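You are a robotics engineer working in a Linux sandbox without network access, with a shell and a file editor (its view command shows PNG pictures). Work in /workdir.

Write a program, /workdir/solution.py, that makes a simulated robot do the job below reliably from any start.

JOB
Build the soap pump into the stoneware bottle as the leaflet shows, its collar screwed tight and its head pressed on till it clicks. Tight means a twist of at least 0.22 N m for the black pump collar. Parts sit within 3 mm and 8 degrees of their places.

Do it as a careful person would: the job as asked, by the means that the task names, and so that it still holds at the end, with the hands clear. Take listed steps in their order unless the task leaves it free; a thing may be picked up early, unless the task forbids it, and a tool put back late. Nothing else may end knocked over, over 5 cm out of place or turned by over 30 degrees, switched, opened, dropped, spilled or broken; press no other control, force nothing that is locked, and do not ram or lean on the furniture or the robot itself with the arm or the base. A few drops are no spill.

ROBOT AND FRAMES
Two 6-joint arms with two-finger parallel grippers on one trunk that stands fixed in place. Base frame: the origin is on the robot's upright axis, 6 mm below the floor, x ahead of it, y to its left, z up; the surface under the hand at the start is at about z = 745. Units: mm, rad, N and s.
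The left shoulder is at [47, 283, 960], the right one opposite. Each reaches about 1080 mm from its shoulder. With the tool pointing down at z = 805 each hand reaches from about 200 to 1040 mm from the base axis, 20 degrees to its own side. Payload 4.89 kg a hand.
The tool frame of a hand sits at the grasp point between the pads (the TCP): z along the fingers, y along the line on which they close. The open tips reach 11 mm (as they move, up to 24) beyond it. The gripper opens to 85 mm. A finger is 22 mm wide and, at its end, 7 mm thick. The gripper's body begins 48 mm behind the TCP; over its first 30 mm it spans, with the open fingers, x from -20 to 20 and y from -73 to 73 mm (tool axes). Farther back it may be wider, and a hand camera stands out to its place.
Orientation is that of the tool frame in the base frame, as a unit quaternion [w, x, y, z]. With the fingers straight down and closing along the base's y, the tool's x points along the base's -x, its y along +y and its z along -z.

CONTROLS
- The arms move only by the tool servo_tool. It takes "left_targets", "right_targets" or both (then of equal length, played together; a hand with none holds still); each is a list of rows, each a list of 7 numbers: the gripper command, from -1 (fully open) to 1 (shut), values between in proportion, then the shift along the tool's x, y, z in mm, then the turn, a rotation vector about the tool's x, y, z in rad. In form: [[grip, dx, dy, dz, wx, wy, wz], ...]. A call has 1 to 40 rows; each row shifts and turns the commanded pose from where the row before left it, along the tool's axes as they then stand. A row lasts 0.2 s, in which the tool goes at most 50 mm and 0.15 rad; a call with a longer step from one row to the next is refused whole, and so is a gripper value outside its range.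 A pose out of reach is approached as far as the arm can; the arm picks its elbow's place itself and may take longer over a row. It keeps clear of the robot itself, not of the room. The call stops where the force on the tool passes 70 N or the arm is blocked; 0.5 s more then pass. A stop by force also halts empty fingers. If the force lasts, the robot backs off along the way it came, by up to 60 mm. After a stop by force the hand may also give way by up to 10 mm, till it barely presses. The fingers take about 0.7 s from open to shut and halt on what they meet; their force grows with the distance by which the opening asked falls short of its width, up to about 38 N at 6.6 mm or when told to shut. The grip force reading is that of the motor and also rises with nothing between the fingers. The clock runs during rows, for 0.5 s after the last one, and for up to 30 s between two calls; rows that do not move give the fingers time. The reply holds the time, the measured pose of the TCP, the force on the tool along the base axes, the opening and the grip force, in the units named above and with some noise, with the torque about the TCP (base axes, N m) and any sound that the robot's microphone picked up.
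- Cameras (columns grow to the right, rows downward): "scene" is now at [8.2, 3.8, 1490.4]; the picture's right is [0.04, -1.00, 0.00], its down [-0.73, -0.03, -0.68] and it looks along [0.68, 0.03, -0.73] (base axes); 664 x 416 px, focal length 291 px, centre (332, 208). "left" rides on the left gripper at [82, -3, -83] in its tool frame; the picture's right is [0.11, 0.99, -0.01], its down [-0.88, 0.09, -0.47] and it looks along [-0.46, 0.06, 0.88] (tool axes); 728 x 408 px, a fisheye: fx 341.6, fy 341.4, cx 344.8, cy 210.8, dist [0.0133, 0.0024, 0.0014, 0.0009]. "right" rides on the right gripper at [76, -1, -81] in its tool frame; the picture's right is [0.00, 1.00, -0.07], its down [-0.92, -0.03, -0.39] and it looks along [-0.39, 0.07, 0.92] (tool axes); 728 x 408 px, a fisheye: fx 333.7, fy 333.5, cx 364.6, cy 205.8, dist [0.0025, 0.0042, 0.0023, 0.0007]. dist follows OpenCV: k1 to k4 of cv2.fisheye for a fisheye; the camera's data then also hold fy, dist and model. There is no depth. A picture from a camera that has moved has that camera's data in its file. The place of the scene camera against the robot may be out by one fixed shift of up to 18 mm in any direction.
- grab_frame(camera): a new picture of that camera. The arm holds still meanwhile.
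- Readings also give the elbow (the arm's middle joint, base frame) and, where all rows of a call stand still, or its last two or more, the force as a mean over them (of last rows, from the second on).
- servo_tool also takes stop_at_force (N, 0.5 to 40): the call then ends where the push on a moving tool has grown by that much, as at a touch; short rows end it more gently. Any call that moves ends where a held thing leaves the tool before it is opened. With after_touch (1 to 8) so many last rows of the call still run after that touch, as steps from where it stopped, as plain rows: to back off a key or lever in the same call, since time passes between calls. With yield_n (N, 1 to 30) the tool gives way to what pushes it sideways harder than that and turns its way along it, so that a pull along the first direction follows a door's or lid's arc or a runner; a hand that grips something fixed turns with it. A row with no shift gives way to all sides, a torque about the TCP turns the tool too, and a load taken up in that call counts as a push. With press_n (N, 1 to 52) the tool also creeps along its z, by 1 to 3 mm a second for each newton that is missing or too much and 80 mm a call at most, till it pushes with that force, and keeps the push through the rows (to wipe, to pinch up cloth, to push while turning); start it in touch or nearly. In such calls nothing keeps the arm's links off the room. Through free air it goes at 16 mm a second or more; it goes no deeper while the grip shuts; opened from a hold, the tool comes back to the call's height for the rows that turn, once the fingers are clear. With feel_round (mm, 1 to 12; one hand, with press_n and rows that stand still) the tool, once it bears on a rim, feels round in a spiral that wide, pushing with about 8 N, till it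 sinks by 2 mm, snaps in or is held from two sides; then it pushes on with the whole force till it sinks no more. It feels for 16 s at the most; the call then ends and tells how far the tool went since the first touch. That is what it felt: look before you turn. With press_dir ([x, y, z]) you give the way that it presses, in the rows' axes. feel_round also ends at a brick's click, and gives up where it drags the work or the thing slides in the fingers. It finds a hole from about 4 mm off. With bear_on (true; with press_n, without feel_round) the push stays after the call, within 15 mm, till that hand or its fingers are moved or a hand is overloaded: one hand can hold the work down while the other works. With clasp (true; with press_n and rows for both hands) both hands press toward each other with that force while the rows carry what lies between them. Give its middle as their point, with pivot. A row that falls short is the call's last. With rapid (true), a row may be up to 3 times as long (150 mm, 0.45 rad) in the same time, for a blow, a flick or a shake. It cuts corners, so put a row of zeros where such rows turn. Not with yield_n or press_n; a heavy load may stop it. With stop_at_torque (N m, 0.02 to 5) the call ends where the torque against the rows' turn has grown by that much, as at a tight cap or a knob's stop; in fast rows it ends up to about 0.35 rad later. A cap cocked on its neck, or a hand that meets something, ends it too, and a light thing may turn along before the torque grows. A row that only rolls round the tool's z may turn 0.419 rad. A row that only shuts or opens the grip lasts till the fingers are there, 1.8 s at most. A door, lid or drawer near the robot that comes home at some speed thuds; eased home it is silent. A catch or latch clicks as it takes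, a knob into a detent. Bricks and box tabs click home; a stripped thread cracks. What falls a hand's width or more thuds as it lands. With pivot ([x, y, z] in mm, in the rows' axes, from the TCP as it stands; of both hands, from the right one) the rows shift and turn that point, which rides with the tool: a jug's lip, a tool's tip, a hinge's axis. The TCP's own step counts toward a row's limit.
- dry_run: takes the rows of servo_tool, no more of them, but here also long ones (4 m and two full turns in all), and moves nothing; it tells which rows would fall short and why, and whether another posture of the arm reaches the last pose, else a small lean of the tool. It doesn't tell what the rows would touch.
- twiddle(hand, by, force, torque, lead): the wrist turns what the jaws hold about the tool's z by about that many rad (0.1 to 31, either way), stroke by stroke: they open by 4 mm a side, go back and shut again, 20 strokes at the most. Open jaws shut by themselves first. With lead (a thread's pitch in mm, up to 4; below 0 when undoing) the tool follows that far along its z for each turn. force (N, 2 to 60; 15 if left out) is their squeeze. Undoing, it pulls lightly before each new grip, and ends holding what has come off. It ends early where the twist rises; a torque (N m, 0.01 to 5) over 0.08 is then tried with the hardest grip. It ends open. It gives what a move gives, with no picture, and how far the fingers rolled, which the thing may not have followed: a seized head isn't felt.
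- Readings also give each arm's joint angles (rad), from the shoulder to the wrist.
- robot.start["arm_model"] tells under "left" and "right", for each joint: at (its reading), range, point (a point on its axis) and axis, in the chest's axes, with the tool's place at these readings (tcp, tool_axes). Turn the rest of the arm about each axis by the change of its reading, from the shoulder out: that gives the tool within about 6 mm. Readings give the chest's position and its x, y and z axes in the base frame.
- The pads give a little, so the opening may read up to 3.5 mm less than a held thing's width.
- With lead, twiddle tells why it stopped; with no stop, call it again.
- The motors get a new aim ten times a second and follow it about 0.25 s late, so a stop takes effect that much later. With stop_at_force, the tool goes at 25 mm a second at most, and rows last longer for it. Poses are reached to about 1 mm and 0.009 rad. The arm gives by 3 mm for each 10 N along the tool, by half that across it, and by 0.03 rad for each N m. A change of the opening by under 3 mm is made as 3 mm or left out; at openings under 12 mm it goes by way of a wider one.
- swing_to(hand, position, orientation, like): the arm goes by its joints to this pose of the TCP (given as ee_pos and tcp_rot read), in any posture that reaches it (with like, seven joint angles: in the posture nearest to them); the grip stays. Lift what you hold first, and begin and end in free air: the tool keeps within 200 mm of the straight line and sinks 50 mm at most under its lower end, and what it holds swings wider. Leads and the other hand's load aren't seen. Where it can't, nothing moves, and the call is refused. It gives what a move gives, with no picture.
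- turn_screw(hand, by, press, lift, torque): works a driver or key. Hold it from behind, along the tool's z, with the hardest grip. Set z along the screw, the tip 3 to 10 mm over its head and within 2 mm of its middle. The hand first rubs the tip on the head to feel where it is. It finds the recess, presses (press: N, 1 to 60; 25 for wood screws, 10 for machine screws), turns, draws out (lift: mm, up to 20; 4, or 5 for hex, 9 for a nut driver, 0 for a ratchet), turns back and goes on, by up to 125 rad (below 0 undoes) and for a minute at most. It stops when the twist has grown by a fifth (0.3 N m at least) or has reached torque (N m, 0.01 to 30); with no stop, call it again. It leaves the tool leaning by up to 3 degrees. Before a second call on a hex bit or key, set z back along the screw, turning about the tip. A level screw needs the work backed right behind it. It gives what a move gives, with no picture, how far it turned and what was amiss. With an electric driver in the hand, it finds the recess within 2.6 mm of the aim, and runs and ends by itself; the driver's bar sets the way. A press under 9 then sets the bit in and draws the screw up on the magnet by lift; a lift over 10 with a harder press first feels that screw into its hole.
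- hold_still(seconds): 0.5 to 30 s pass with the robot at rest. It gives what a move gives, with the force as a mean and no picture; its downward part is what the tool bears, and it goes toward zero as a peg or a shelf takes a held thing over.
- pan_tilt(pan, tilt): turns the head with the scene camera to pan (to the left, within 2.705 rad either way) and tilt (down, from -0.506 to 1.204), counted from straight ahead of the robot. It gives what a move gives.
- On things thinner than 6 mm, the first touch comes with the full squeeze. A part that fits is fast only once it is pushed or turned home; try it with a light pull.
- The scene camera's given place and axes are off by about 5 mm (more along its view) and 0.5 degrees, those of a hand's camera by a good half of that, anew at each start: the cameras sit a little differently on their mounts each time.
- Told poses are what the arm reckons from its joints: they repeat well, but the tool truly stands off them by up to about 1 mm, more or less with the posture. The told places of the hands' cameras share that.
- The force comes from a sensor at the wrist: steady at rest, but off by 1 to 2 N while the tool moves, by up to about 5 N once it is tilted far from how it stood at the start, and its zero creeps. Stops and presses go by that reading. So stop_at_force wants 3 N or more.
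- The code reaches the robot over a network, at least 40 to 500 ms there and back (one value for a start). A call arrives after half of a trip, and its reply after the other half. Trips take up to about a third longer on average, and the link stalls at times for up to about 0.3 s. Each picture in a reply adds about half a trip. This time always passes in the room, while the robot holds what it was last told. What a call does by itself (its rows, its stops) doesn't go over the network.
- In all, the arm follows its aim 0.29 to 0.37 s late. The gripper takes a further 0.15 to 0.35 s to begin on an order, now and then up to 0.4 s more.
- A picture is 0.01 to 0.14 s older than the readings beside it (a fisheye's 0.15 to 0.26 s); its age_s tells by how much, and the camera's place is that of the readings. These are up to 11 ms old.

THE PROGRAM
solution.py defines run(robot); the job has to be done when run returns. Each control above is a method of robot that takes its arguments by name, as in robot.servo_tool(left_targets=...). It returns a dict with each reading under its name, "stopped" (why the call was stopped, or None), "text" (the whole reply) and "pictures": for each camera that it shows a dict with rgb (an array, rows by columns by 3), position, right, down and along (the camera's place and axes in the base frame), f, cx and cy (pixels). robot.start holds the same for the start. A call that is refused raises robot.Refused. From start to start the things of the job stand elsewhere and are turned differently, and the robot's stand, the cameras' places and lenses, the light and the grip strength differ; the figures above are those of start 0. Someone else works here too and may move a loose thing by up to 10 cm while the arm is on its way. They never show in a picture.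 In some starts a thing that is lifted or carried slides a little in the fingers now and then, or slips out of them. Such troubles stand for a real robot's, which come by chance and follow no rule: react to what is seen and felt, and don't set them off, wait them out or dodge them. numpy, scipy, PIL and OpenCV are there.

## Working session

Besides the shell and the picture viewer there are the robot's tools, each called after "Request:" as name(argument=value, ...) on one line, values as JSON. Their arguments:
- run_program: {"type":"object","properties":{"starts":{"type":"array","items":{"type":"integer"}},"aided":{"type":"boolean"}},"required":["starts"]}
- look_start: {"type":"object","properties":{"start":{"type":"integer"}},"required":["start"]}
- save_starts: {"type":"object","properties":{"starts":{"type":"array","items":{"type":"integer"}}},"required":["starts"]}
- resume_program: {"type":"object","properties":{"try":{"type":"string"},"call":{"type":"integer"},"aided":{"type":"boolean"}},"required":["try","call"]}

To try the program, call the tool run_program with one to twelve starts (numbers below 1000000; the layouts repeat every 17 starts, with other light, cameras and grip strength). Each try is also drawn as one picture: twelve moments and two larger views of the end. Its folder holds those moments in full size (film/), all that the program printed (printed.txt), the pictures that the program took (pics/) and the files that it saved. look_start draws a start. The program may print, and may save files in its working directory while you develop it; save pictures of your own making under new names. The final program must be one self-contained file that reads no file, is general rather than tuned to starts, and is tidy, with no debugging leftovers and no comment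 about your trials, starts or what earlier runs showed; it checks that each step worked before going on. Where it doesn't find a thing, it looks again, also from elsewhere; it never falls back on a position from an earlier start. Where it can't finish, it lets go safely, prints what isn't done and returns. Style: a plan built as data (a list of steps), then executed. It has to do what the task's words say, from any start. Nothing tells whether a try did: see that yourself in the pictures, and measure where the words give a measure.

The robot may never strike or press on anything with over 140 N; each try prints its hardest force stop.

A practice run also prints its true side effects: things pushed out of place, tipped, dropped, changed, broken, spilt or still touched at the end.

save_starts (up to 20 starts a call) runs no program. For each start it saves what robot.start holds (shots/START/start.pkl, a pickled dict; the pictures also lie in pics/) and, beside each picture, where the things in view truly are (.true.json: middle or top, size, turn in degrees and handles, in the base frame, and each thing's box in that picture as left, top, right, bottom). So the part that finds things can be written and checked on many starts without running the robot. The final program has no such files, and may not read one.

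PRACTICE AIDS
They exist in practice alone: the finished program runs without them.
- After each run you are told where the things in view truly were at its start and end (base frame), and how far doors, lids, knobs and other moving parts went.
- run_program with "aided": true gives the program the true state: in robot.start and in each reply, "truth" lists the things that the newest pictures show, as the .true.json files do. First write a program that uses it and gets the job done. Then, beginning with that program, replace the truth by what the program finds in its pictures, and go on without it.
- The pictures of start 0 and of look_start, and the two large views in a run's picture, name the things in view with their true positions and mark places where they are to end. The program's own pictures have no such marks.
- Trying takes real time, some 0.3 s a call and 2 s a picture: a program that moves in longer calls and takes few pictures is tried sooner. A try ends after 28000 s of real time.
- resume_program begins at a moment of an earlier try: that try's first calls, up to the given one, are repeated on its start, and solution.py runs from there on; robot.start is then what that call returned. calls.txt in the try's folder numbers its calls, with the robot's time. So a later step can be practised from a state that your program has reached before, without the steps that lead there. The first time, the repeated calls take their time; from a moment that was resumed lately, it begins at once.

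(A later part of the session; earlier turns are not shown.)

```bash
cd /workdir && cat src/c_sight.py src/d_arm.py
```

```text
# ---------------------------------------------------------------- pictures, and fitting shapes to them

def blur(image, sigma):
    return cv2.GaussianBlur(image, (0, 0), sigma)


def sample(image, pixels):
    """The image's values at these (column, row) places; zero outside of it."""
    flat = np.asarray(pixels, np.float32).reshape(1, -1, 2)
    values = [cv2.remap(image, flat[:, i:i + 32000], None, cv2.INTER_LINEAR)[0]
              for i in range(0, flat.shape[1], 32000)]
    return np.concatenate(values or [[]]).reshape(np.shape(pixels)[:-1] + image.shape[2:])


def ramp(value, low, high):
    return np.clip((value - low) / (high - low), 0, 1)


NO_GIVE = (0,) * 7
FLAT_GIVE = (2, 2, 0.02, 0, 0, 0.2, 0)
FREE_GIVE = (2, 2, 2, 0.2, 0.2, 0.2, 0)
STAND_GIVE = (2, 2, 0.3, 0, 0, 0.2, 0)
HELD_GIVE = (0.5, 0.5, 0.5, 0.02, 0.02, 0.02, 0)
SWAY_GIVE = (0.5, 0.5, 0, 0, 0, 0.05, 0)
PLAY_GIVE = (0.5, 0.5, 0.5, 0, 0, 0.05, 0)
UPWARD_GIVE = (0, 0, 1, 0, 0, 0, 0)


@dataclass(eq=False)
class Body:
    """A mesh at a place. A fit may shift and turn it (base axes) and resize it by about its give."""
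    mesh: Mesh
    pose: Pose
    give: tuple = NO_GIVE
    tint: str = None
    size: float = 1.0
    riders: tuple = ()        # bodies that are fitted along with it, as one piece

    @property
    def middle(self):
        return self.pose.outward(self.mesh.middle * self.size)

    def hides(self, eye, points):
        return self.mesh.hides(self.pose.inward(eye) / self.size, self.pose.inward(points) / self.size)

    def nudge(self, change):
        middle, rotation = self.middle, turn(change[3:6])
        for piece in (self, *self.riders):
            piece.pose = spun(piece.pose, middle, rotation).shifted(change[:3])
        self.size *= 1 + change[6]


def told_pose(picture):
    axes = np.column_stack([picture[k] for k in ('right', 'down', 'along')])
    return Pose(picture['position'], Rotation.from_matrix(axes).as_matrix())


class Camera:
    """Where a camera sits on what carries it: as the robot tells it, and as it is found to."""
    give = (4, 4, 4, 0.3 * DEG, 0.3 * DEG, 0.3 * DEG, 0)

    def __init__(self, carrier, picture):
        self.told_mount = self.mount = carrier.inverse() @ told_pose(picture)

    def nudge(self, change):
        self.mount = self.mount.nudged(change[:6])


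class View:
    """A picture, with the place that it was taken from and the bodies that may block it."""
    give = (0.5, 0.5, 0.5, 0, 0, 0, 0)

    def __init__(self, picture, camera, blockers=()):
        self.camera, self.blockers = camera, list(blockers)
        self.carrier = told_pose(picture) @ camera.told_mount.inverse()
        self.focal = np.array([picture['f'], picture.get('fy', picture['f'])])
        self.centre = np.array([picture['cx'], picture['cy']])
        self.bulge = [*picture['dist'][::-1], 1] if picture.get('model') == 'fisheye' else None
        self.rgb = blur(np.asarray(picture['rgb'], np.float32), 0.7)
        self.grey = np.median(self.rgb[::8, ::8], (0, 1)) + 1
        self.tints = {}

    @property
    def pose(self):
        return self.carrier @ self.camera.mount

    def nudge(self, change):
        self.carrier = self.carrier.shifted(change[:3])

    def unblocked(self):
        view = copy(self)
        view.blockers = []
        return view

    def project(self, points):
        v = self.pose.inward(points)
        if self.bulge is None:
            return self.centre + self.focal * v[..., :2] / v[..., 2:].clip(1)
        off = norm(v[..., :2]).clip(1e-9)
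        angle = np.arctan2(off, v[..., 2])
        return self.centre + self.focal * v[..., :2] * (angle * np.polyval(self.bulge, angle.clip(0, 1.3) ** 2) / off)[..., None]

    def frames(self, pixels):
        inside = (pixels > 3) & (pixels < np.array(self.rgb.shape[1::-1]) - 4)
        return inside.all(-1) & (norm((pixels - self.centre) / self.focal) < (1.0 if self.bulge else 9))

    def shows(self, points, bodies=()):
        """Which points are in the picture and not hidden by the hands or these bodies."""
        seen, eye = self.frames(self.project(points)), self.pose.p
        for body in [*self.blockers, *bodies]:
            seen[seen] = ~body.hides(eye, points[seen])
        return seen

    def pixel_size(self, point):
        return norm(point - self.pose.p) / self.focal[0]

    def balance(self, points):
        """Take the colour of these points as plain grey."""
        seen = points[self.shows(points)]
        if len(seen) > 20:
            self.grey = np.median(sample(self.rgb, self.project(seen)), 0) + 1
            self.tints.clear()

    @cached_property
    def grain(self):
        """For each pixel, its edge's direction (as cosine and sine of twice the angle) times its clarity."""
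        gx, gy = (cv2.Sobel(self.rgb, -1, *way, scale=1 / 8) for way in ((1, 0), (0, 1)))
        xx, xy, yy = (blur((a * b).mean(2), 0.8) for a, b in ((gx, gx), (gx, gy), (gy, gy)))
        return np.dstack([xx - yy, 2 * xy]) / (xx + yy + faint_slope(self.rgb) ** 2)[..., None]

    def tint(self, name):
        """For each pixel, from 0 to 1, how much it looks like a thing of this tint."""
        if name not in self.tints:
            self.tints[name] = tint_of(name, self.rgb / self.grey).astype(np.float32)
        return self.tints[name]


def surroundings(light, width):
    return cv2.medianBlur((light * 70).clip(0, 255).astype(np.uint8), width).astype(np.float32) / 70


def tint_of(name, rgb):
    """The colours are given as multiples of the board's."""
    light = rgb.mean(2)
    if name == 'black':         # black plastic looks warmer than a shadow does
        warmth = np.log((rgb[..., 0] + 0.03) / (rgb[..., 1] + 0.03)).clip(-0.3, 0.25)
        return ramp(np.log(light + 0.03) - 2 * warmth, -0.65, -1.35)
    if name == 'dark':
        return ramp(np.log(light + 0.05), 0.3, -1.0)
    if name == 'white':
        return ramp(light / surroundings(light, 81).clip(0.7, 1.4), 1.05, 1.4)
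    if name == 'steel':
        ground = surroundings(light, 11)
        return ramp(blur(abs(light - ground) / (ground + 0.3), 1.5), 0.03, 0.1)
    red, green, blue = np.log(rgb + 0.12).transpose(2, 0, 1)
    if name == 'red':
        return ramp(red - green, 0.3, 0.6)
    if name == 'yellow':
        return ramp(np.minimum(red, green) - blue, 0.35, 0.7)
    if name == 'blue':
        return ramp(blue - red, 0.25, 0.55)
    return ramp(np.minimum(green - red + 0.02, green - blue), 0.02, 0.08)


def faint_slope(rgb):
    """The change of colour per pixel that only just counts as an edge."""
    return 1.5 + 0.025 * rgb.mean(-1)


class Trace:
    """Points on the edges of a body that a view should show; the density counts those per radius."""

    def __init__(self, view, body, others=(), density=20):
        eye = body.pose.inward(view.pose.p) / body.size
        spacing = max(1.5, body.mesh.radius / view.pixel_size(body.middle) / density)
        points, along, out, outline = body.mesh.edges_from(eye, spacing / view.focal[0])
        along, out = along @ body.pose.R.T, out @ body.pose.R.T
        places = body.pose.outward(points * body.size)
        own = ~body.hides(view.pose.p, places)
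        seen = own.copy()
        seen[own] = view.shows(places[own], [b for b in others if b is not body])
        self.view, self.body, self.share = view, body, seen.sum() / max(1, own.sum())
        self.points, self.outline, places = points[seen], outline[seen], places[seen]
        self.pixels = view.project(places)
        self.tangents = unit(view.project(places + 0.1 * along[seen]) - self.pixels)
        normals = self.tangents[:, ::-1] * (1, -1)
        self.normals = normals * np.sign(dot(normals, view.project(places + 0.1 * out[seen]) - self.pixels))[:, None]

    def places(self):
        return self.body.pose.outward(self.points * self.body.size)

    def rates(self, body):
        """How many pixels outward the points move with each nudge of their body, the view and its camera."""
        view, places = self.view, self.places()
        way = np.stack([dot(view.project(places + a / 2) - view.project(places - a / 2), self.normals)
                        for a in (X, Y, Z)], 1)
        eye, none = view.pose, np.zeros((len(places), 4))
        return {body: np.c_[way, np.cross(places - body.middle, way), dot(places - body.pose.p, way)],
                view: -np.c_[way, none],
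                view.camera: -np.c_[way @ eye.R, np.cross(places - eye.p, way) @ eye.R, none[:, 0]]}

    def score_map(self, reach):
        """How well the picture agrees, summed over the points, for each shift in whole pixels."""
        def windows(image, pixels):
            pad = [(reach + 8,) * 2] * 2 + [(0, 0)] * (image.ndim - 2)
            u, v = np.rint(pixels).astype(int).T + 8
            return sliding_window_view(np.pad(image, pad), (2 * reach + 1,) * 2, (0, 1))[v, u]

        nx, ny = self.normals.T.astype(np.float32)
        scores = np.einsum('nkij,kn->ij', windows(self.view.grain, self.pixels), np.array([nx * nx - ny * ny, 2 * nx * ny]))
        if self.body.tint:
            pixels, normals = self.pixels[self.outline], self.normals[self.outline]
            inner, outer = (windows(self.view.tint(self.body.tint), pixels + k * normals).sum(0) for k in (-2, 2))
            scores = (scores + inner - outer) / 2
        return scores

    def edges(self, spread):
        """For each point: how many pixels outward the picture's edge lies, and how sure that is."""
        pixels = self.view.project(self.places())
        steps = span(2.5 * spread + 2, 0.5)
        line = pixels[:, None] + steps[:, None] * self.normals[:, None]
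        colours = sum(sample(self.view.rgb, line + k * self.tangents[:, None]) for k in (-1, 0, 1)) / 3
        slope = norm(np.gradient(colours, 0.5, axis=1)) / np.sqrt(3)
        before, here, after = slope[:, :-2], slope[:, 1:-1], slope[:, 2:]
        offsets = steps[1:-1] + 0.25 * (after - before) / (2 * here - before - after).clip(1e-6)
        weights = (here > before) * (here >= after) * here ** 2 / (here ** 2 + (2 * faint_slope(colours[:, 1:-1])) ** 2)
        weights *= here / slope.max(1, keepdims=True).clip(1e-6)
        if self.body.tint:
            inner, outer = (sample(self.view.tint(self.body.tint), line[:, 1:-1] + k * self.normals[:, None]) for k in (-2, 2))
            weights *= np.where(self.outline[:, None], (0.15 + inner - 0.6 * outer).clip(0.05, 1), 0.6)
        weights *= np.exp(-0.5 * (offsets.clip(-99, 99) / spread) ** 2)
        total = weights.sum(1)
        return dot(weights, offsets) / total.clip(1e-9), total / (total + 0.15)


def match(body, views, shifts, others=()):
    """For each shift of the body, from about 0 to 1, how well the views show it there."""
    total, count = np.zeros(len(shifts)), 0.0
    for view in views:
        trace = Trace(view, body, others)
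        if trace.share > 0.15:
            moves = view.project(body.middle + shifts) - view.project(body.middle)
            reach = min(int(abs(moves).max()) + 2, 60)
            total += sample(trace.score_map(reach), moves + reach) * trace.share / len(trace.points)
            count += trace.share
    return total / max(count, 0.4)


def fit(sightings, others=(), spreads=(3, 2, 1.3, 0.9), loose=()):
    """Move the bodies till their edges lie on those in the pictures. The sightings are pairs of a
    view and a body; loose views and cameras move too. Returns how well the edges are borne out."""
    pieces = [(view, body, piece) for view, body in sightings for piece in (body, *body.riders)]
    things = list(dict.fromkeys([body for _, body, _ in pieces] + list(loose)))
    slot = {thing: slice(7 * i, 7 * i + 7) for i, thing in enumerate(things)}
    give = np.concatenate([thing.give for thing in things])
    moved = np.zeros(len(give))
    for spread in spreads:
        traces = [(body, Trace(view, piece, [*others, *(p for v, _, p in pieces if v is view)], density=40))
                  for view, body, piece in pieces]
        for _ in range(3):
            stiffness, pull, support = np.eye(len(give)), -moved, []
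            for body, trace in traces:
                if len(trace.points):
                    offsets, weights = trace.edges(spread)
                    rows = np.zeros((len(offsets), len(give)))
                    for thing, rates in trace.rates(body).items():
                        if thing in slot:
                            rows[:, slot[thing]] = rates * give[slot[thing]]
                    stiffness = stiffness + (rows.T * weights) @ rows
                    pull = pull + (rows.T * weights) @ offsets
                    support += list(weights)
            step = np.linalg.solve(stiffness, pull)
            moved += step
            for thing in things:
                thing.nudge((step * give)[slot[thing]])
    return sum(support) / max(len(support), 25)


# ---------------------------------------------------------------- the arms

FULL_OPENING = 85.0
PAD_HALF_WIDTH = 11.0


class Trouble(Exception):
    """A step did not work out."""


class NoRoom(Trouble):
    """There is no room for a hand at a part."""


@dataclass
class Hold:
    """A part in a hand: its pose in the tool frame, the point of it that is pinched, and its width there."""
    name: str
    pose: Pose
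    pinch: np.ndarray
    width: float


def tip_reach(opening):
    """How far the finger tips stand beyond the TCP: they swing on links of 57 mm."""
    return np.sqrt(57.2 ** 2 - (opening / 2 - 6.2) ** 2) - 32.6


def hand_boxes(opening):
    """Boxes (low corner, high corner) in the tool frame that hold the gripper and its camera."""
    tip, y = tip_reach(opening), opening / 2
    finger = np.array([
        [(-PAD_HALF_WIDTH, y, tip - 38), (PAD_HALF_WIDTH, y + 7.5, tip)],
        [(-8, y + 7.5, tip - 38), (8, y + 13.5, tip - 6)],
        [(-19.5, y - 1, tip - 55), (19.5, y + 16, tip - 37)],
        [(-15, y + 16, tip - 62), (15, y + 34, tip - 42)],
        [(-20, min(y - 1, 30), -96), (20, 66 + opening / 12, tip - 55)]])
    mirrored = np.sort(finger * (1, -1, 1), axis=1)
    body = np.array([
        [(-20, -36, -100), (20, 36, -47)],
        [(-56, -19, -122), (-28, 19, -82)],
        [(36, -18, -128), (101, 18, -82)]])
    return np.vstack([finger, mirrored, body])


def box_points(box, spacing):
    """Points on the faces of a box."""
    counts = np.ceil((box[1] - box[0]) / spacing).astype(int) + 1
    grid = np.stack(np.meshgrid(*[np.linspace(0, 1, n) for n in counts]), -1).reshape(-1, 3)
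    return box[0] + grid[((grid == 0) | (grid == 1)).any(1)] * (box[1] - box[0])


def hand_points(opening):
    return np.vstack([box_points(box, 6 if box[0, 2] > -30 else 14) for box in hand_boxes(opening)])


class Arm:
    """One arm: its readings, its reach and its moves."""

    def __init__(self, robot, side, last_seen):
        self.robot, self.side, self.last_seen = robot, side, last_seen
        start = robot.start
        chest = Pose(start['chest position'], np.transpose(start['chest axes']))
        model = start['arm_model'][side]
        base, shoulder, _, elbow, wrist1, wrist2, _ = chest.outward(model['point'])
        across, flange_axis = chest.R @ model['axis'][1], chest.R @ model['axis'][6]
        tcp = chest.outward(model['tcp'])
        self.base = base
        self.offsets = [(q - base) @ across for q in (shoulder, elbow, wrist2)]
        self.upper = norm(np.cross(elbow - shoulder, across))
        self.fore = norm(np.cross(wrist1 - elbow, across))
        self.wrist = norm(np.cross(tcp - wrist2, flange_axis))
        self.tool = abs((tcp - wrist2) @ flange_axis)
        self.roll_limit = model['range'][6][1] - 0.06
        self.sign = np.sign(base[1])
        self.parking = self.rolled(np.array([520, 330 * self.sign - 70, 1080]), -Z, 0)
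        self.load, self.clicked = None, False
        self.read(start)
        self.asked_opening = min(self.opening, FULL_OPENING)
        self.camera = Camera(self.pose, start['pictures'][side])

    def read(self, reply):
        w, x, y, z = reply[self.side + '_tcp_rot']
        self.pose = Pose(reply[self.side + '_ee_pos'], Rotation.from_quat([x, y, z, w]).as_matrix())
        self.opening = reply[self.side + '_width']
        self.force = np.array(reply[self.side + '_ft_force'])
        self.torque = np.array(reply[self.side + '_wrist_torque'])
        self.clicked |= bool(re.search(r'heard:.*(snap|click)', reply['text']))
        if self.load:
            name = self.load.name
            self.last_seen[name] = (self.pose @ self.load.pose).outward(self.load.pinch)
            if self.opening < 3:
                self.load = None
                raise Trouble(f'the {name} has slipped out of the fingers')
        return reply

    # -- reach

    def wrist_axes(self, p, z):
        """For the TCP at p with the fingers along z: the elbow's axis, the middle wrist joint's."""
        out = p - self.tool * z - self.base
        swing = azimuth(out) - np.arcsin(np.clip(self.offsets[2] / norm(out[:2]), -1, 1))
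        across = heading(swing + np.pi / 2)
        return across, unit(np.cross(z, across))

    def roll(self, pose):
        """How far the last joint is turned from its middle at this pose."""
        _, ahead = self.wrist_axes(pose.p, pose.z)
        return np.arctan2(ahead @ pose.y, -ahead @ pose.x)

    def rolled(self, p, z, roll):
        _, ahead = self.wrist_axes(p, z)
        return Pose(p, axes_from(z, -ahead) @ turn(Z * roll))

    def wrist_places(self, pose):
        """The elbow's axis, the middle wrist joint's, and the stretch that the upper arm and forearm span."""
        across, ahead = self.wrist_axes(pose.p, pose.z)
        return across, ahead, pose.p - self.tool * pose.z - self.wrist * ahead - self.offsets[2] * across - self.base

    def reaches(self, pose, spare=1):
        """Whether the arm gets to a pose with this many small margins to spare. A hand that points far
        to the arm's own side meets the forearm, and one that points far the other way locks the wrist."""
        across, _, stretch = self.wrist_places(pose)
        return (212 + 4 * spare < norm(stretch) < self.upper + self.fore - 4 - 2 * spare
                and -0.9 + 0.01 * spare < self.sign * across @ pose.z < 0.76 - 0.015 * spare
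                and abs(self.roll(pose)) < self.roll_limit - 0.02 * spare)

    def links(self, pose):
        """Spheres (x, y, z, radius) that hold the arm at this pose."""
        across, ahead, stretch = self.wrist_places(pose)
        wrist3 = pose.p - self.tool * pose.z
        wrist2 = wrist3 - self.wrist * ahead
        length = min(norm(stretch), self.upper + self.fore - 1)
        bend = np.arccos((self.upper ** 2 + length ** 2 - self.fore ** 2) / (2 * self.upper * length))
        elbow = self.base + turn(-bend * across) @ stretch * self.upper / length
        inner, outer = self.offsets[0] * across, self.offsets[1] * across
        wrist1 = self.base + stretch + outer
        capsules = [(pose.p - 125 * pose.z, wrist3 - 25 * pose.z, 41),
                    (wrist3, wrist2 - 25 * ahead, 47),
                    (wrist2, wrist1 - 25 * unit(inner), 48),
                    (wrist1, elbow + outer, 50),
                    (elbow + outer, elbow + inner, 72),
                    (elbow + inner, self.base + inner, 65)]
        return np.array([(*c, r) for a, b, r in capsules
                         for c in np.linspace(a, b, int(norm(b - a) / (0.7 * r)) + 2)])

    def between(self, a, b, step, turn_step):
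        """Poses from a (left out) to b that keep the last joint within its range."""
        roll_a, roll_b = self.roll(a), self.roll(b)
        lean = unit(np.cross(a.z, b.z)) * angle_between(a.z, b.z)
        count = max(1, int(np.ceil(norm(b.p - a.p) / step)))
        while True:
            poses = [self.rolled(a.p + t * (b.p - a.p), turn(t * lean) @ a.z, roll_a + t * (roll_b - roll_a))
                     for t in np.linspace(0, 1, count + 1)]
            most = max(norm(turn_vector(u.R.T @ v.R)) for u, v in zip(poses, poses[1:]))
            if most <= turn_step:
                return poses[1:]
            count = int(count * most / turn_step) + 1

    # -- moves

    def rest(self):
        self.read(self.robot.hold_still(seconds=0.5))

    def servo(self, steps, **options):
        """Play rows of shifts and turns. Returns whether they ran without a stop."""
        grip = 1 - 2 * self.asked_opening / FULL_OPENING
        rows = [[float(v) for v in (grip, *step)] for step in steps]
        stopped = self.read(self.robot.servo_tool(**{self.side + '_targets': rows}, **options))['stopped']
        if stopped and self.load:
            self.rest()
        return not stopped

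    def follow(self, waypoints, step=35.0, turn_step=0.14, **options):
        """Go through the waypoints. Returns whether the arm got there without a stop."""
        poses = [self.pose]
        for waypoint in waypoints:
            poses += self.between(poses[-1], waypoint, step, turn_step)
        changes = [a.inverse() @ b for a, b in zip(poses, poses[1:])]
        steps = [(*c.p, *turn_vector(c.R)) for c in changes]
        return all(self.servo(steps[i:i + 40], **options) for i in range(0, len(steps), 40))

    def feel(self, goal, force=5.0, step=1.5):
        """Go slowly toward the goal until a touch. Returns whether the arm got there."""
        return self.follow([goal], step=step, turn_step=0.05, stop_at_force=force)

    def back_off(self, way, distance):
        """Go this far along a way, or as far as the arm reaches."""
        goals = (self.pose.shifted(way * d) for d in np.arange(distance, 0, -5.0))
        goal = next(filter(self.reaches, goals), self.pose)
        if not any(self.follow([goal], step=8) for _ in range(2)):      # leaving a touch may end the first call
            raise Trouble(f'the {self.side} hand is held back')

    def set_jaws(self, opening):
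        self.asked_opening = float(np.clip(opening, 0, FULL_OPENING))
        if abs(self.opening - self.asked_opening) > 1:
            self.servo(np.zeros((3, 6)))
```

```bash
cd /workdir && cat src/e_room.py src/f_find.py
```

```text
# ---------------------------------------------------------------- the room, and ways through it

TABLE_Z = 745.0       # about: the cameras measure it
NEAREST = 290.0       # parts aren't looked for nearer to the robot than this
FAR = 40.0            # gaps wider than this aren't told apart


class Room:
    """What is known of the things on the table, and where an arm can go among them."""

    def __init__(self, robot):
        self.robot = robot
        self.poses = {}           # the parts that stand or lie somewhere, by name
        self.built = []           # those of them that sit in or on the bottle
        self.last_seen = {}       # where each of the other parts was last
        self.false_leads = {name: [] for name in PARTS}     # where they seemed to be, but were not
        self.bottle_lost = True   # its place has to be found before anything else
        self.arms = [Arm(robot, side, self.last_seen) for side in ('left', 'right')]
        self.table_z, self.furniture = TABLE_Z, []

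    def furnish(self, board):
        """Lay out the fixed things by the board's place and size."""
        self.board, self.scale = board.pose, board.size
        self.half = BOARD_HALF * self.scale
        self.table_z = self.board.p[2] - BOARD_THICKNESS * self.scale
        self.shapes = {name: Shape(name, self.scale) for name in PARTS}
        leaflet = self.board @ Pose([self.half[0] + 10, 0, -BOARD_THICKNESS], turn(Y * 18 * DEG))
        leaflet_room = (0, -320, 0), (150, 320, 290)
        pegs = [(self.board @ Pose([x, y, 0]), radius, height) for x, y, radius, height in np.array(PEGS) * self.scale]
        self.furniture = [box(Pose(), (200, -900, 0), (1500, 900, self.table_z)),
                          box(self.board, (*-self.half - 2.5, -20), (*self.half + 2.5, 0)),
                          box(leaflet, *leaflet_room),
                          *(cylinder(foot, 0, height, radius) for foot, radius, height in pegs)]
        self.fixtures = [Body(Mesh(box_loft(*leaflet_room)), leaflet),
                         *(Body(Mesh(turned_loft(((0, 0), (0, radius), (height, radius), (height, 0)), 16)), foot)
                           for foot, radius, height in pegs)]
        self.leaflet = self.furniture[2]
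        self.ball_stand = pegs[0][0].shifted(Z * 12.5 * self.scale)

    def other(self, arm):
        return self.arms[arm is self.arms[0]]

    def ground(self, points):
        """The places on the board or the table that lie under these points."""
        on_board = (abs(self.board.inward(points)[..., :2]) < self.half).all(-1)
        return points * (1, 1, 0) + np.where(on_board, self.board.p[2], self.table_z)[..., None] * Z

    def over_bottle(self, height):
        """The pose at this nominal height on the bottle's axis."""
        return self.poses['bottle'].shifted(Z * height * self.scale)

    def height_of(self, pose):
        """The nominal height of a pose over the bottle's foot."""
        return (pose.p[2] - self.poses['bottle'].p[2]) / self.scale

    def centred(self, pose, play=0.0):
        """The pose, shifted to within this play of the bottle's axis."""
        off = (pose.p - self.poses['bottle'].p) * (1, 1, 0)
        return pose.shifted(unit(off) * min(norm(off), play) - off)

    def top(self, name):
        return self.poses[name].outward(Z * self.shapes[name].height)

    def forget(self, name):
        """Give up the pose of a part. Returns where its bulk was."""
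        self.last_seen[name] = self.poses.pop(name).outward(Z * PARTS[name].bulk * self.scale)
        return self.last_seen[name]

    def safe_height(self):
        """A height at which a hand passes over whatever may stand on the table unseen."""
        return self.board.p[2] + (185 + 45 * bool(self.built) if self.bottle_lost else 95)

    def is_over_bottle(self, place):
        return norm((place - self.poses['bottle'].p)[:2]) < 25

    def is_home(self, name, slack=2.7):
        return name in self.built and norm(self.poses[name].p - self.over_bottle(PARTS[name].seat).p) < slack

    def body(self, name, pose=None, give=NO_GIVE):
        body = Body(self.shapes[name].mesh, pose or self.poses[name], give, PARTS[name].tint)
        if body.tint == 'white' and body.middle[2] > self.board.p[2] + 50:
            body.tint = None        # white stands out from the board, but not from the room
        return body

    def held_body(self, arm, give=NO_GIVE):
        body = self.body(arm.load.name, arm.pose @ arm.load.pose, give)
        if PARTS[arm.load.name].soft:
            body.mesh = body.mesh.squashed(arm.opening / arm.load.width)
        return body

    def bodies(self, without=()):
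        return (self.fixtures + [self.body(name) for name in self.poses if name not in without]
                + [self.held_body(arm) for arm in self.arms if arm.load and arm.load.name not in without])

    def blocks(self, without=()):
        return self.furniture + [Block(pose @ block.pose, block.half, block.radius)
                                 for name, pose in self.poses.items() if name not in without
                                 for block in self.shapes[name].blocks]

    def gauge(self, arm, opening, without=(), other_pose=None, spare=2):
        """A function that gives the gaps between the arm at a pose and each obstacle."""
        blocks = self.blocks(without)
        points = hand_points(opening)
        if arm.load and arm.load.name not in without:
            points = np.vstack([points, arm.load.pose.outward(self.shapes[arm.load.name].points)])
        spread = norm(points + 50 * Z).max()
        other = self.other(arm)
        other_pose = other_pose or other.pose
        other_links = other.links(other_pose)
        blocks += [Block(other_pose @ Pose(box.mean(0)), (box[1] - box[0]) / 2 + 5)
                   for box in hand_boxes(other.opening)]
        blocks.append(cylinder(other_pose, -300, -95, 48))

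        def gaps(pose):
            least = np.full(len(blocks) + 1, FAR)
            if not arm.reaches(pose, spare):
                return least - np.inf
            links = arm.links(pose)
            apart = norm(links[:, None, :3] - other_links[:, :3]) - links[:, 3:] - other_links[:, 3]
            least[-1] = min(FAR, apart.min() - 15)
            hand = pose.outward(points)
            centres = np.vstack([links[:, :3], pose.p - 50 * pose.z])
            for i, block in enumerate(blocks):
                away = block.distance(centres)
                least[i] = min(FAR, (away[:-1] - links[:, 3]).min())
                if away[-1] - spread < least[i]:
                    least[i] = min(least[i], block.distance(hand).min())
            return least
        return gaps

    def route(self, arm, goal, opening=None, other_pose=None):
        """Waypoints that lead up, across and down to the goal and keep clear; None if there are none."""
        gaps = self.gauge(arm, opening or arm.opening, other_pose=other_pose, spare=0)
        start = arm.pose
        at_start, at_goal = max(gaps(start).min(), -FAR), gaps(goal).min()
        if at_goal < 1 or not arm.reaches(goal):
            return None

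        def clear(pose, widening):
            wanted = min(at_start + widening * norm(pose.p - start.p), at_goal + widening * norm(pose.p - goal.p))
            return gaps(pose).min() >= min(wanted - 1.5, 5 + 80 * widening)

        def raised(end, level, back, lean):
            if end.p[2] >= level:
                return end
            outward = heading(azimuth(end.p - arm.base))
            return Pose(end.p + Z * (level - end.p[2]) - back * outward, turn(np.cross(outward, Z) * lean * DEG) @ end.R)

        for widening, height, bend in product((0.25, 0.06, 0), (240, 310, 380, 440), ((0, 0), (0, 25), (70, 0), (120, 25))):
            waypoints = [raised(end, self.table_z + height, *bend) for end in (start, goal)] + [goal]
            poses = [pose for a, b in zip([start] + waypoints, waypoints) for pose in arm.between(a, b, 15, 0.15)]
            if all(clear(pose, widening) for pose in waypoints + poses[::-5] + poses):
                return waypoints
        return None

    def travel(self, arm, goal):
        waypoints = self.route(arm, goal)
        if waypoints is None:
            raise Trouble(f'the {arm.side} arm finds no free way')
        if not arm.follow(waypoints, step=25 if arm.load else 40) or norm(arm.pose.p - goal.p) > 8:
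            raise Trouble(f'the {arm.side} arm was stopped on its way')

    def travel_to_any(self, arm, goals):
        """Go to the first of these poses that is free. Returns whether there was one."""
        gaps = self.gauge(arm, arm.opening)
        goal = next((goal for goal in goals if gaps(goal).min() > 14 and self.route(arm, goal)), None)
        if goal:
            self.travel(arm, goal)
        return bool(goal)

    def park(self, arm):
        if norm(arm.pose.p - arm.parking.p) > 10:
            self.travel(arm, arm.parking)

# ---------------------------------------------------------------- finding things

@lru_cache(64)
def hand_mesh(opening):
    return Mesh(*(box_loft(low - 0.8, high + 0.8) for low, high in hand_boxes(opening)[:-2]))


def hand_body(pose, opening):
    return Body(hand_mesh(round(opening)), pose)


def pad_bodies(pose, opening):
    """The dark rubber facings of the two fingers."""
    half = np.array([(PAD_HALF_WIDTH, 0, -37.1), (PAD_HALF_WIDTH, 0, -4.8), (9.6, 0, -1.45), (6.2, 0, 0)])
    rim, face = np.vstack([half * (-1, 1, 1), half[::-1]]), 0.69 * Y
    mesh = Mesh(np.array([0 * rim - face, rim - face, rim + face, 0 * rim + face]))
    mesh.sharp[:] = False
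    return [Body(mesh, pose @ Pose([0, side * (opening / 2 + 0.87), tip_reach(opening)]), tint='dark')
            for side in (1, -1)]


def board_mesh():
    bevel = 0.8
    return Mesh(box_loft((*(bevel - BOARD_HALF), -BOARD_THICKNESS), (*(BOARD_HALF - bevel), -bevel)))


def spot_board(views, z):
    """The board is the oblong that is darker than what lies round it."""
    step = 5.0
    xs, ys = np.arange(200, 1250, step), span(750, step)
    floor = lattice(xs, ys, [z])
    slopes, count = 0, 0.5
    for view in views:
        seen = view.shows(floor).reshape(len(xs), -1).astype(np.float32)
        seen = cv2.erode(seen, np.ones((7, 7)))
        light = blur(np.log(sample(view.rgb, view.project(floor)).mean(1) + 8).reshape(seen.shape), 1.5)
        slope = np.array(np.gradient(light))
        slopes, count = slopes + seen * slope / (np.hypot(*slope) + 0.03), count + seen
    slopes = blur((slopes / count).transpose(1, 2, 0), 1)
    offsets = span(400, step)
    plane, found = lattice(offsets, offsets, [0]), []
    for yaw, size in product(span(44 * DEG, 2 * DEG), (0.92, 0.97, 1.02, 1.07)):
        inside = ramp((abs(plane @ turn(Z * yaw))[:, :2] - BOARD_HALF * size).max(1), step, -step)
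        kernels = np.gradient(inside.reshape(len(offsets), -1).astype(np.float32))
        scores = -sum(cv2.filter2D(slopes[..., k], -1, kernels[k], borderType=cv2.BORDER_CONSTANT) for k in (0, 1))
        found.append((scores.max(), yaw, size, scores.argmax()))
    _, yaw, size, at = max(found)
    return Body(board_mesh(), Pose(floor[at], turn(Z * yaw)), (20, 20, 20, 0, 0, 0.05, 0.05), size=size)


def calibrate(camera, sightings):
    """Correct a hand camera's place by where it shows its own pads."""
    for reach in (10, 3):
        shifts = lattice(*[span(reach, reach / 14)] * 3)
        scores = sum(match(pad, [view], -shifts @ view.pose.R.T) for view, pad in sightings)
        camera.nudge([*shifts[np.argmax(scores)], 0, 0, 0])
    return fit(sightings, spreads=(1.5, 1, 0.8), loose=[camera])


NO_SHIFT = np.zeros((1, 3))
FAINTLY_SEEN, SEEN, PLAINLY_SEEN = 0.24, 0.27, 0.45       # scores of a match


def flat_shifts(reach):
    return lattice(span(reach, reach / 12), span(reach, reach / 12), [0])


def best_views(views, body, others, count):
    """The views that show the most of a body."""
    shown = [Trace(view, body, others, density=10).share / view.pixel_size(body.middle) for view in views]
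    return [views[i] for i in np.argsort(shown)[::-1][:count] if shown[i] > 0]


def best_match(body, poses, views, shifts, others):
    """Put the body at the best of these poses, shifted, and return its score."""
    scores = np.array([match(replace(body, pose=pose), views, shifts, others) for pose in poses])
    i, j = np.unravel_index(scores.argmax(), scores.shape)
    body.pose = poses[i].shifted(shifts[j])
    return scores[i, j]


def best_fit(body, trials, views, others):
    """Fit these copies of the body, each with its handicap. It takes the best one's pose; returns that one's score."""
    results = []
    for trial, handicap in trials:
        fit(product(views, [trial]), others)
        results.append((match(trial, views, NO_SHIFT, others)[0] - handicap, trial.pose))
    score, body.pose = max(results, key=lambda result: result[0])
    return score


def patches(room, tint, height, views, others):
    """Places over the board and round it where the views agree on a tint, the clearest first."""
    xs, ys = np.arange(-440, 170, 4.0), span(600, 4.0)
    floor = room.ground(room.board.outward(lattice(xs, ys, [0])))
    total, count = 0, 0.7
    for view in views:
        seen = view.shows(floor + Z * height, others).reshape(len(xs), -1).astype(np.float32)
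        seen = cv2.erode(seen, np.ones((3, 3))) / view.pixel_size(floor).reshape(seen.shape) ** 2
        values = sample(blur(view.tint(tint), 1.5), view.project(floor + Z * height)).reshape(seen.shape)
        total, count = total + seen * values, count + seen
    agreed = blur((total / count) ** 2, 1.5)
    agreed -= blur(agreed, 12)
    agreed.flat[floor[:, 0] < NEAREST] = 0
    peaks = np.flatnonzero((agreed == cv2.dilate(agreed, np.ones((7, 7)))) & (agreed > 0.03))
    return floor[peaks[np.argsort(-agreed.flat[peaks])]]


def refine(name, body, views, others):
    """Fit a part that lies somewhere: flat on its top, unless the views show that it leans. Returns its score."""
    may_lean = len(views) > 1 and name != 'bottle' and not PARTS[name].shiny
    gives = [(FLAT_GIVE, 0)] + [(FREE_GIVE, 0.05)] * may_lean
    return best_fit(body, [(replace(body, give=give), handicap) for give, handicap in gives], views, others)


def try_at(room, name, place, tilt, views, others):
    """How well a part fits near a place when it lies at this tilt, and its pose then."""
    part = PARTS[name]
    bulk, rest = Z * part.bulk * room.scale, turn(X * tilt * DEG)
    height = -((room.shapes[name].points - bulk) @ rest.T)[:, 2].min()
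    body = room.body(name, Pose(place + Z * height - rest @ bulk, rest))
    views = best_views(views, body, others, 4)
    if not views:
        return 0, body.pose
    is_round = tilt % 180 == 0 and not part.faced
    for yaws, reach in [([0], 18)] if is_round else [(np.arange(0, 360, 15), 18), (span(10, 2.5), 5)]:
        poses = [spun(body.pose, body.pose.outward(bulk), turn(Z * yaw * DEG)) for yaw in yaws]
        best_match(body, poses, views[:3], flat_shifts(reach), others)
    body.pose = body.pose.shifted(Z * (room.ground(body.pose.outward(bulk)) - room.ground(place))[2])
    return refine(name, body, views, others) - 0.04 * (tilt != part.rests[0]), body.pose


def with_label_ahead(room, pose, views, others):
    """Of the bottle's four quarter turns, the one that has the label where the glaze isn't."""
    label = lattice([LABEL[1][0] + 0.5], span(12, 4), np.arange(40, 77, 4)) * room.scale

    def glaze(turned):
        points, blockers = turned.outward(label), [*others, room.body('bottle', turned)]
        seen = [sample(view.tint('green'), view.project(points[view.shows(points, blockers)])) for view in views
                if unit(view.pose.p - points[0]) @ turned.x > 0.15]
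        return np.concatenate([[0.6] * 10, *seen]).mean()
    return min((pose.nudged([0, 0, 0, 0, 0, k * np.pi / 2]) for k in range(4)), key=glaze)


def light_at(view, points):
    return sample(view.rgb, view.project(points)).mean(1)


def ball_on_stand(room, views, others):
    """Without the ball, the top of its stand shows a hole that is much darker than the board."""
    top = room.ball_stand.p + Z * 1.5
    views = [view for view in views if view.pixel_size(top) < 1.4 and unit(view.pose.p - top)[2] > 0.65]
    views = best_views(views, room.body('ball', room.ball_stand), others, 3)
    lights = [light_at(view, top + flat_shifts(1.2)).min() / np.median(light_at(view, top + 13 * circle(24)))
              for view in views]
    return bool(lights) and np.median(lights) > 0.2


def spot(room, name, views, places=None):
    """Search the views for a part, at these places or everywhere. Returns its pose, or None."""
    part, ignored = PARTS[name], [name] + room.built * (name == 'bottle')
    others, blocks = room.bodies(without=ignored), room.blocks(without=ignored)

    def doubt(place):
        return 0.12 * sum(norm(place - lead) < 15 for lead in room.false_leads[name])

    if name == 'ball' and not doubt(room.ball_stand.p) and ball_on_stand(room, views, others):
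        return room.ball_stand
    if places is None:
        places = patches(room, part.tint, part.bulk if name == 'bottle' else min(part.bulk, 12), views, others)
        places = [place for place in places if gap_to(blocks, place + Z * 13) > 3][:6]
    if name == 'ball':
        places = [room.ball_stand.p + Z, *places]         # it can sit on the stand's rim
    points = np.vstack([room.shapes[name].points, Z * part.bulk * room.scale])
    solids = [block for block in blocks if block is not room.leaflet]
    best = SEEN, None
    for place in places:
        for score, pose in [try_at(room, name, place, tilt, views, others) for tilt in part.rests]:
            score -= doubt(pose.outward(points[-1]))
            if score > best[0] and gap_to(solids, pose.outward(points)) > -4.5:
                best = score, pose
        if best[0] > PLAINLY_SEEN:
            break
    return with_label_ahead(room, best[1], views, others) if best[1] and name == 'bottle' else best[1]


def track(room, name, view):
    """Refit a part that should lie where it was seen. Returns whether it may still do so."""
    body, others = room.body(name), room.bodies(without=[name])
    if room.poses[name] is room.ball_stand or Trace(view, body, others).share < 0.55:
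        return True
    score = best_match(body, [body.pose], [view], flat_shifts(6), others)
    if PARTS[name].shiny:
        return score > SEEN and norm(body.pose.p - room.poses[name].p) < 4
    if max(score, refine(name, body, [view], others)) < SEEN:
        return False
    room.poses[name] = body.pose
    return True


def move_bottle(room, pose):
    """Note the bottle's new pose; what is built into it goes along."""
    move = pose @ room.poses.get('bottle', pose).inverse()
    room.poses.update({name: move @ room.poses[name] for name in room.built}, bottle=pose)


def fit_bottle(room, views, load=None, covers=()):
    """Fit the bottle with what is built into it, and a held part (its body, by name) along with them.
    The later views are tied to the first by all of these."""
    fast = [name for name in room.built if PARTS[name].snug and room.is_home(name)]
    loose = {name: room.body(name, room.centred(room.poses[name]), SWAY_GIVE)
             for name in room.built if not (PARTS[name].snug or PARTS[name].sunk)}
    bottle = replace(room.body('bottle', give=STAND_GIVE), riders=[room.body(name) for name in fast])
    bodies = dict(load or {}, bottle=bottle, **loose)
    fit(product(views, bodies.values()), [*room.bodies(without=[*bodies, *fast]), *covers], loose=views[1:])
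    move_bottle(room, bottle.pose)
    room.poses.update({name: room.centred(body.pose, play=2) for name, body in loose.items()})


def track_bottle(room, views, covers=()):
    """Refit the bottle, which may have shifted a little and be partly hidden by the covers.
    Returns whether it is there."""
    bottle, others = room.body('bottle'), [*room.bodies(without=['bottle']), *covers]
    yaws = [bottle.pose.nudged([0, 0, 0, 0, 0, yaw * DEG]) for yaw in (0, -6, 6)]
    best_match(bottle, yaws, views, flat_shifts(6), others)
    move_bottle(room, bottle.pose)
    fit_bottle(room, views, covers=covers)
    return match(room.body('bottle'), views, NO_SHIFT, others)[0] > FAINTLY_SEEN


def track_load(room, arm, views):
    """Refit the part in a hand, which may have slid or swung between the pads. Returns its score."""
    hand, others = arm.pose, room.bodies(without=[arm.load.name])
    body = room.held_body(arm, HELD_GIVE)
    swings = [spun(body.pose, body.pose.outward(arm.load.pinch), turn(hand.y * a * DEG)) for a in span(12, 3)]
    slid = replace(body)
    best_match(slid, swings, views, lattice(span(7, 0.7), [0], span(7, 0.7)) @ hand.R.T, others)
    score = best_fit(body, [(replace(body), 0), (slid, 0.04)], views, others)
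    fit_bottle(room, views, {arm.load.name: body})
    arm.load.pose = hand.inverse() @ body.pose
    return score


def spot_on_bottle(room, name, views):
    """The pose of a part that sits on the bottle's axis, at or over its seat; None if it doesn't."""
    part, others = PARTS[name], room.bodies(without=[name])
    seat = room.over_bottle(part.seat)
    body = room.body(name, seat, UPWARD_GIVE if part.snug else PLAY_GIVE)
    yaws = [seat.nudged([0, 0, 0, 0, 0, yaw * DEG]) for yaw in span(180 * part.faced, 5)]
    heights = np.arange(-2, part.let_go[1] - part.seat + 5, 0.4)
    best_match(body, yaws, views, lattice([0], [0], heights), others)
    if best_fit(body, [(body, 0)], views, others) < SEEN:
        return None
    if name == 'chamber':       # the bare seal has much the same edges as its flange
        flange = body.pose.outward((14.7 * circle(24) + 127 * Z) * room.scale)
        if np.mean([sample(view.tint('red'), view.project(flange)) for view in views]) > 0.4:
            return None
    return seat if part.snug and body.pose.p[2] < seat.p[2] + 1 else body.pose


def light_in_bore(room, view, radii):
    """Looking down the chamber: how light it is at the ball's level, this far off the axis."""
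    rings = np.vstack([radius * room.scale * circle(24) for radius in radii])
    return np.median(light_at(view, room.over_bottle(102).outward(rings)))


def spot_in_chamber(room, name, view):
    """The ball shows as a light disc within a black ring, and the spring's coils light up that ring."""
    ball_is_bare = light_in_bore(room, view, (6.8, 7.6)) < 0.42 * light_in_bore(room, view, (1, 2, 3))
    return room.over_bottle(PARTS[name].seat) if ball_is_bare == (name == 'ball') else None
```

```bash
cd /workdir && cat src/g_ways.py src/i_plan.py
```

```text
# ---------------------------------------------------------------- where to look from, and how to take hold

SPARE_OPENING = 14.0
HOVER = 45.0                                        # how far over a part the hand stops to look at it
LEANS = (0, 6, 12, 20, 30, 42, 55, 70, 84, 96, 115, 128, 140, 160, 179)     # of the fingers from a part's axis


def viewpoints(arm, target, distances, elevations, bearings, slant):
    """Poses of a hand whose camera sees the target. Angles are in degrees: bearings count from
    straight ahead toward the arm's own side, and the slant lies between fingers and line of sight."""
    for distance, elevation, bearing in product(distances, elevations, bearings):
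        outward = heading(arm.sign * bearing * DEG)
        sight = -outward * np.cos(elevation * DEG) - Z * np.sin(elevation * DEG)
        axes = axes_from(sight, outward - Z) @ turn(Y * slant * DEG)
        yield Pose(target - sight * distance - axes @ arm.camera.mount.p, axes)


def by_cost(options):
    """The options, given with their costs first, from the cheapest on."""
    return [option[1:] for option in sorted(options, key=lambda option: option[0])]


def holds_on(room, name, grip):
    """The holds at a grip that keep the fingers off the rest of the part and off what it lies on, with their costs."""
    part, pose = PARTS[name], room.poses[name]
    pinch, width = np.array([grip.ahead, 0, grip.height]) * room.scale, grip.width * room.scale
    front = pose.x if part.faced else room.board.x if abs(pose.z[2]) > 0.95 else Z
    along = pose.R.T @ (axes_from(-pose.x, Z) if grip.ahead else axes_from(-pose.z, front))
    fingers = hand_points(width + 2)
    hinge, leans = (X, (90,)) if grip.end_to_end else (Y, LEANS)
    pad_places = ((0, part.depth), (0, 4), (0, 2.7), *product((2, -2, 4, -4), [part.depth]),
                  (4, 3), (7, 3.5), (-7, 3.5))      # of the pinch: off the pads' middle, and behind their tips
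    for spin, lean in product(range(0, 360, 15), {*leans, *np.negative(leans)}):
        axes = along @ turn(Z * spin * DEG) @ turn(hinge * lean * DEG)
        slopes = Z @ pose.R @ axes
        if slopes[2] > -0.55:
            continue
        for aside, depth in pad_places:
            hand = Pose(pinch + axes @ (aside * np.copysign(1, slopes[0]), 0, depth - tip_reach(width)), axes)
            points = hand.outward(fingers)
            if gap_to(room.furniture[:2], pose.outward(points)) > 0.5 and gap_to(room.shapes[name].blocks, points) > 0:
                cost = max(angle_between(slopes, -Z) / DEG, abs(lean)) + 60 * abs(slopes[1]) + 15 * (hand.x[2] > 0.3)
                yield cost + 2 * abs(aside), Hold(name, hand.inverse(), pinch, width)
                break


def ways_to_take(room, name, grip):
    """The arms and holds with which a part can be taken at a grip as it lies, with their costs."""
    holds = list(holds_on(room, name, grip))
    for arm in room.arms:
        gaps = room.gauge(arm, grip.width + SPARE_OPENING, [name], room.other(arm).parking)
        across = arm.sign * (room.poses['bottle'].p - room.poses[name].p)[1]
        for cost, hold in holds:
            hand = hand_for(room, hold)
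            low = gaps(hand)
            if low[:2].min() > -1 and low[2:].min() > 3 and gaps(hand.shifted(Z * (HOVER + 15))).min() > 3:
                yield cost + 3 * abs(arm.roll(hand)) - 2 * min(low[2:].min(), 18) + 0.04 * across, arm, hold


def hand_for(room, hold):
    return room.poses[hold.name] @ hold.pose.inverse()


def choices_of_hold(room, name):
    """Arms and holds with which a part can be set in, then ones with which it can be laid down more handily."""
    first, *others = PARTS[name].grips
    ways = list(ways_to_take(room, name, first))
    yield from islice((way for way in by_cost(ways) if setting_axes(room, *way) is not None), 6)
    ways += [(cost + 20, arm, hold) for grip in others for cost, arm, hold in ways_to_take(room, name, grip)]
    yield from by_cost((0.3 * cost + ways_to_lay(room, hold)[0][0], arm, hold) for cost, arm, hold in ways)[:12]


def choose_hold(room, name):
    for arm, hold in choices_of_hold(room, name):
        over = hand_for(room, hold).shifted(Z * HOVER)
        if room.route(arm, over, hold.width + SPARE_OPENING, room.other(arm).parking):
            return arm, hold
    raise NoRoom(f'no hand can get at the {name}')


def setting_axes(room, arm, hold, spare_roll=0.2):
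    """How to turn a part that is held so as it goes into the bottle; None if it can't go in so."""
    part, bottle, hand = PARTS[hold.name], room.poses['bottle'], hold.pose.inverse()
    if angle_between(hand.z, -Z) > (part.lean + 3) * DEG or abs(hold.width - part.width * room.scale) > 1:
        return None
    gaps = room.gauge(arm, hold.width + SPARE_OPENING, ['bottle', hold.name, *room.built], room.other(arm).parking)
    heights = part.let_go[0], room.height_of(Pose(room.top(part.onto))) + 25
    bulk, aside = hand.outward([60, 0, -300]), heading(arm.sign * 115 * DEG)
    choices = [bottle.R @ turn(Z * spin * DEG) for spin in ([0] if part.faced else range(0, 360, 10))]
    for axes in sorted(choices, key=lambda axes: -aside @ axes @ bulk):
        poses = [Pose(room.over_bottle(height).p, axes) @ hand for height in heights]
        if all(gaps(pose).min() > 10 and abs(arm.roll(pose)) < arm.roll_limit - spare_roll for pose in poses):
            return axes
    return None


def way_up(room, arm):
    """The way to lift a load so that it keeps off what stands close to it."""
    gaps = room.gauge(arm, arm.opening)
    return max([Z, *unit(Z + 0.4 * circle(8))],
               key=lambda way: 20 * way[2] + min(8, *(gaps(arm.pose.shifted(way * d))[2:].min() for d in (12, 25, 40))))


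def ways_to_lay(room, hold):
    """The directions of a held part that can point up as it is laid down, so that it stays as it is or
    tips on toward its handiest rest: pairs of a cost and a direction, the best first."""
    part, hand = PARTS[hold.name], hold.pose.inverse()
    tilts, bearings = np.meshgrid(np.arange(part.rests[0], 186, 3) * DEG, np.arange(0, 360, 15) * DEG)
    ups = heading(bearings) * np.sin(tilts)[..., None] + Z * np.cos(tilts)[..., None]
    floors = (ups @ room.shapes[hold.name].points.T).min(-1)
    bulk_heights = part.bulk * room.scale * ups[..., 2] - floors
    corners = hand.outward([corner for box in hand_boxes(hold.width + SPARE_OPENING) for corner in product(*box.T)])
    good = (np.diff(bulk_heights, append=0) > 0) & (ups @ hand.z < -0.45) & ((ups @ corners.T).min(-1) > floors - 2.5)
    costs = 2 * tilts / DEG + bulk_heights + 10 * ups @ hand.z
    _, distinct = np.unique(ups[good].round(3) + 0, axis=0, return_index=True)
    return sorted(zip(costs[good][distinct], ups[good][distinct]), key=lambda way: way[0]) + [(720, -hand.z)]


def resting_places(room, arm):
    """Poses of a hand at which its load lies in a free place on the board, the handiest first."""
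    name, hand_on_part = arm.load.name, arm.load.pose.inverse()
    part, blocks = PARTS[name], room.blocks()[2:]
    gaps = room.gauge(arm, arm.load.width + SPARE_OPENING, [name])
    places = room.board.outward(lattice([-105, -55, 0], span(250, 25), [0]) * room.scale)
    room_round = np.min([block.distance(places + Z * 5) for block in blocks], 0).clip(max=70)
    room_round += norm(places - room.poses['bottle'].p).clip(max=150)
    places = places[np.argsort(0.1 * norm(places - arm.base) - room_round)[:8]]
    bulk = Z * part.bulk * room.scale
    for (_, up), yaw, place in product(ways_to_lay(room, arm.load)[:40], sorted(span(180, 30), key=abs), places):
        axes = axes_from(up, X if part.faced else Z).T
        axes = turn(Z * (yaw + 180) * DEG) @ axes
        points = (room.shapes[name].points - bulk) @ axes.T
        middle = place - Z * points[:, 2].min()
        hand = Pose(middle - axes @ bulk, axes) @ hand_on_part
        low = gaps(hand)
        if low[:2].min() > -3 and low[2:].min() > 15 and gap_to(blocks, middle + points) > 15:
            yield hand


def screwing_holds(room):
    """The arms that can steady the bottle while the other turns the collar, each with its pose in
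    the bottle's frame; the best first."""
    bottle, options = room.poses['bottle'], []
    collar = room.over_bottle(PARTS['collar'].seat + 30).p
    for holder in room.arms:
        worker = room.other(holder)
        if not worker.reaches(worker.rolled(collar + Z * 70, -Z, 0)):
            continue
        gaps = room.gauge(holder, FULL_OPENING, ['bottle'], worker.parking)
        for face, pitch, side, height in product((90, 180, 270), (30, 20, 10), (-1, 1), (60, 72, 84)):
            outward = heading(face * DEG + np.pi / 2 * round((azimuth(room.board.x) - azimuth(bottle.x)) / (np.pi / 2)))
            way = -outward * np.cos(pitch * DEG) - Z * np.sin(pitch * DEG)
            hold = Pose(outward * 20 + Z * height * room.scale, axes_from(way, side * Z))
            hand = bottle @ hold
            clear = min(gaps(hand.shifted(-hand.z * back)).min() for back in (0, 30, 60))
            if clear > 6:
                worker_gaps = room.gauge(worker, 58, ['bottle', *room.built], hand)
                apart = min(worker_gaps(worker.rolled(collar, -Z, roll)).min() for roll in span(2.7, 0.45))
                if apart > 3:
                    options.append((-min(clear, 12) - min(apart, 15), holder, hold))
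    return by_cost(options)


# ---------------------------------------------------------------- the plan

ATTEMPTS = 6

PLAN = [
    ('find the board and the parts', survey, {}),
    ('set the red seal into the neck', install, dict(name='seal')),
    ('press the seal home', press_home, dict(name='seal', opening=20, forces=(22, 31, 40, 48))),
    ('lower the white chamber through the seal', install, dict(name='chamber')),
    ('press the chamber home', press_home, dict(name='chamber', opening=14, forces=(22, 31, 40))),
    ('let the ball into the chamber', install, dict(name='ball')),
    ('set the spring on the ball', install, dict(name='spring')),
    ('set the blue piston on the spring', install, dict(name='piston')),
    ('press the piston home', press_home, dict(name='piston', opening=0, forces=(15,))),
    ('set the black collar over the piston', install, dict(name='collar')),
    ('screw the collar tight', screw_collar, {}),
    ('slide the yellow sleeve onto the piston', install, dict(name='sleeve')),
    ('set the head on, its nozzle over the label', install, dict(name='head')),
    ('press the head on till it clicks', press_home, dict(name='head', opening=0, forces=(22, 32, 42, 52, 52))),
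    ('see that the nozzle has stayed over the label', turn_nozzle, {}),
    ('take the hands away', clear_hands, {}),
]


def carry_out(room, title, action, details):
    """Try a step till its own checks pass. Returns whether they did."""
    for _ in range(ATTEMPTS):
        try:
            if room.bottle_lost and action is not survey:
                survey(room)
            action(room, **details)
            return True
        except (Trouble, room.robot.Refused) as trouble:
            print(f'{title}: {trouble}')
            recover(room)
    return False


def recover(room):
    for _ in range(3):
        try:
            return clear_hands(room)
        except (Trouble, room.robot.Refused) as trouble:
            print(f'while clearing the hands: {trouble}')


def run(robot):
    room = Room(robot)
    for number, step in enumerate(PLAN):
        if not carry_out(room, *step):
            print('Not done: ' + '; '.join(title for title, _, _ in PLAN[number:]))
            return
    print('The pump is built.')
```

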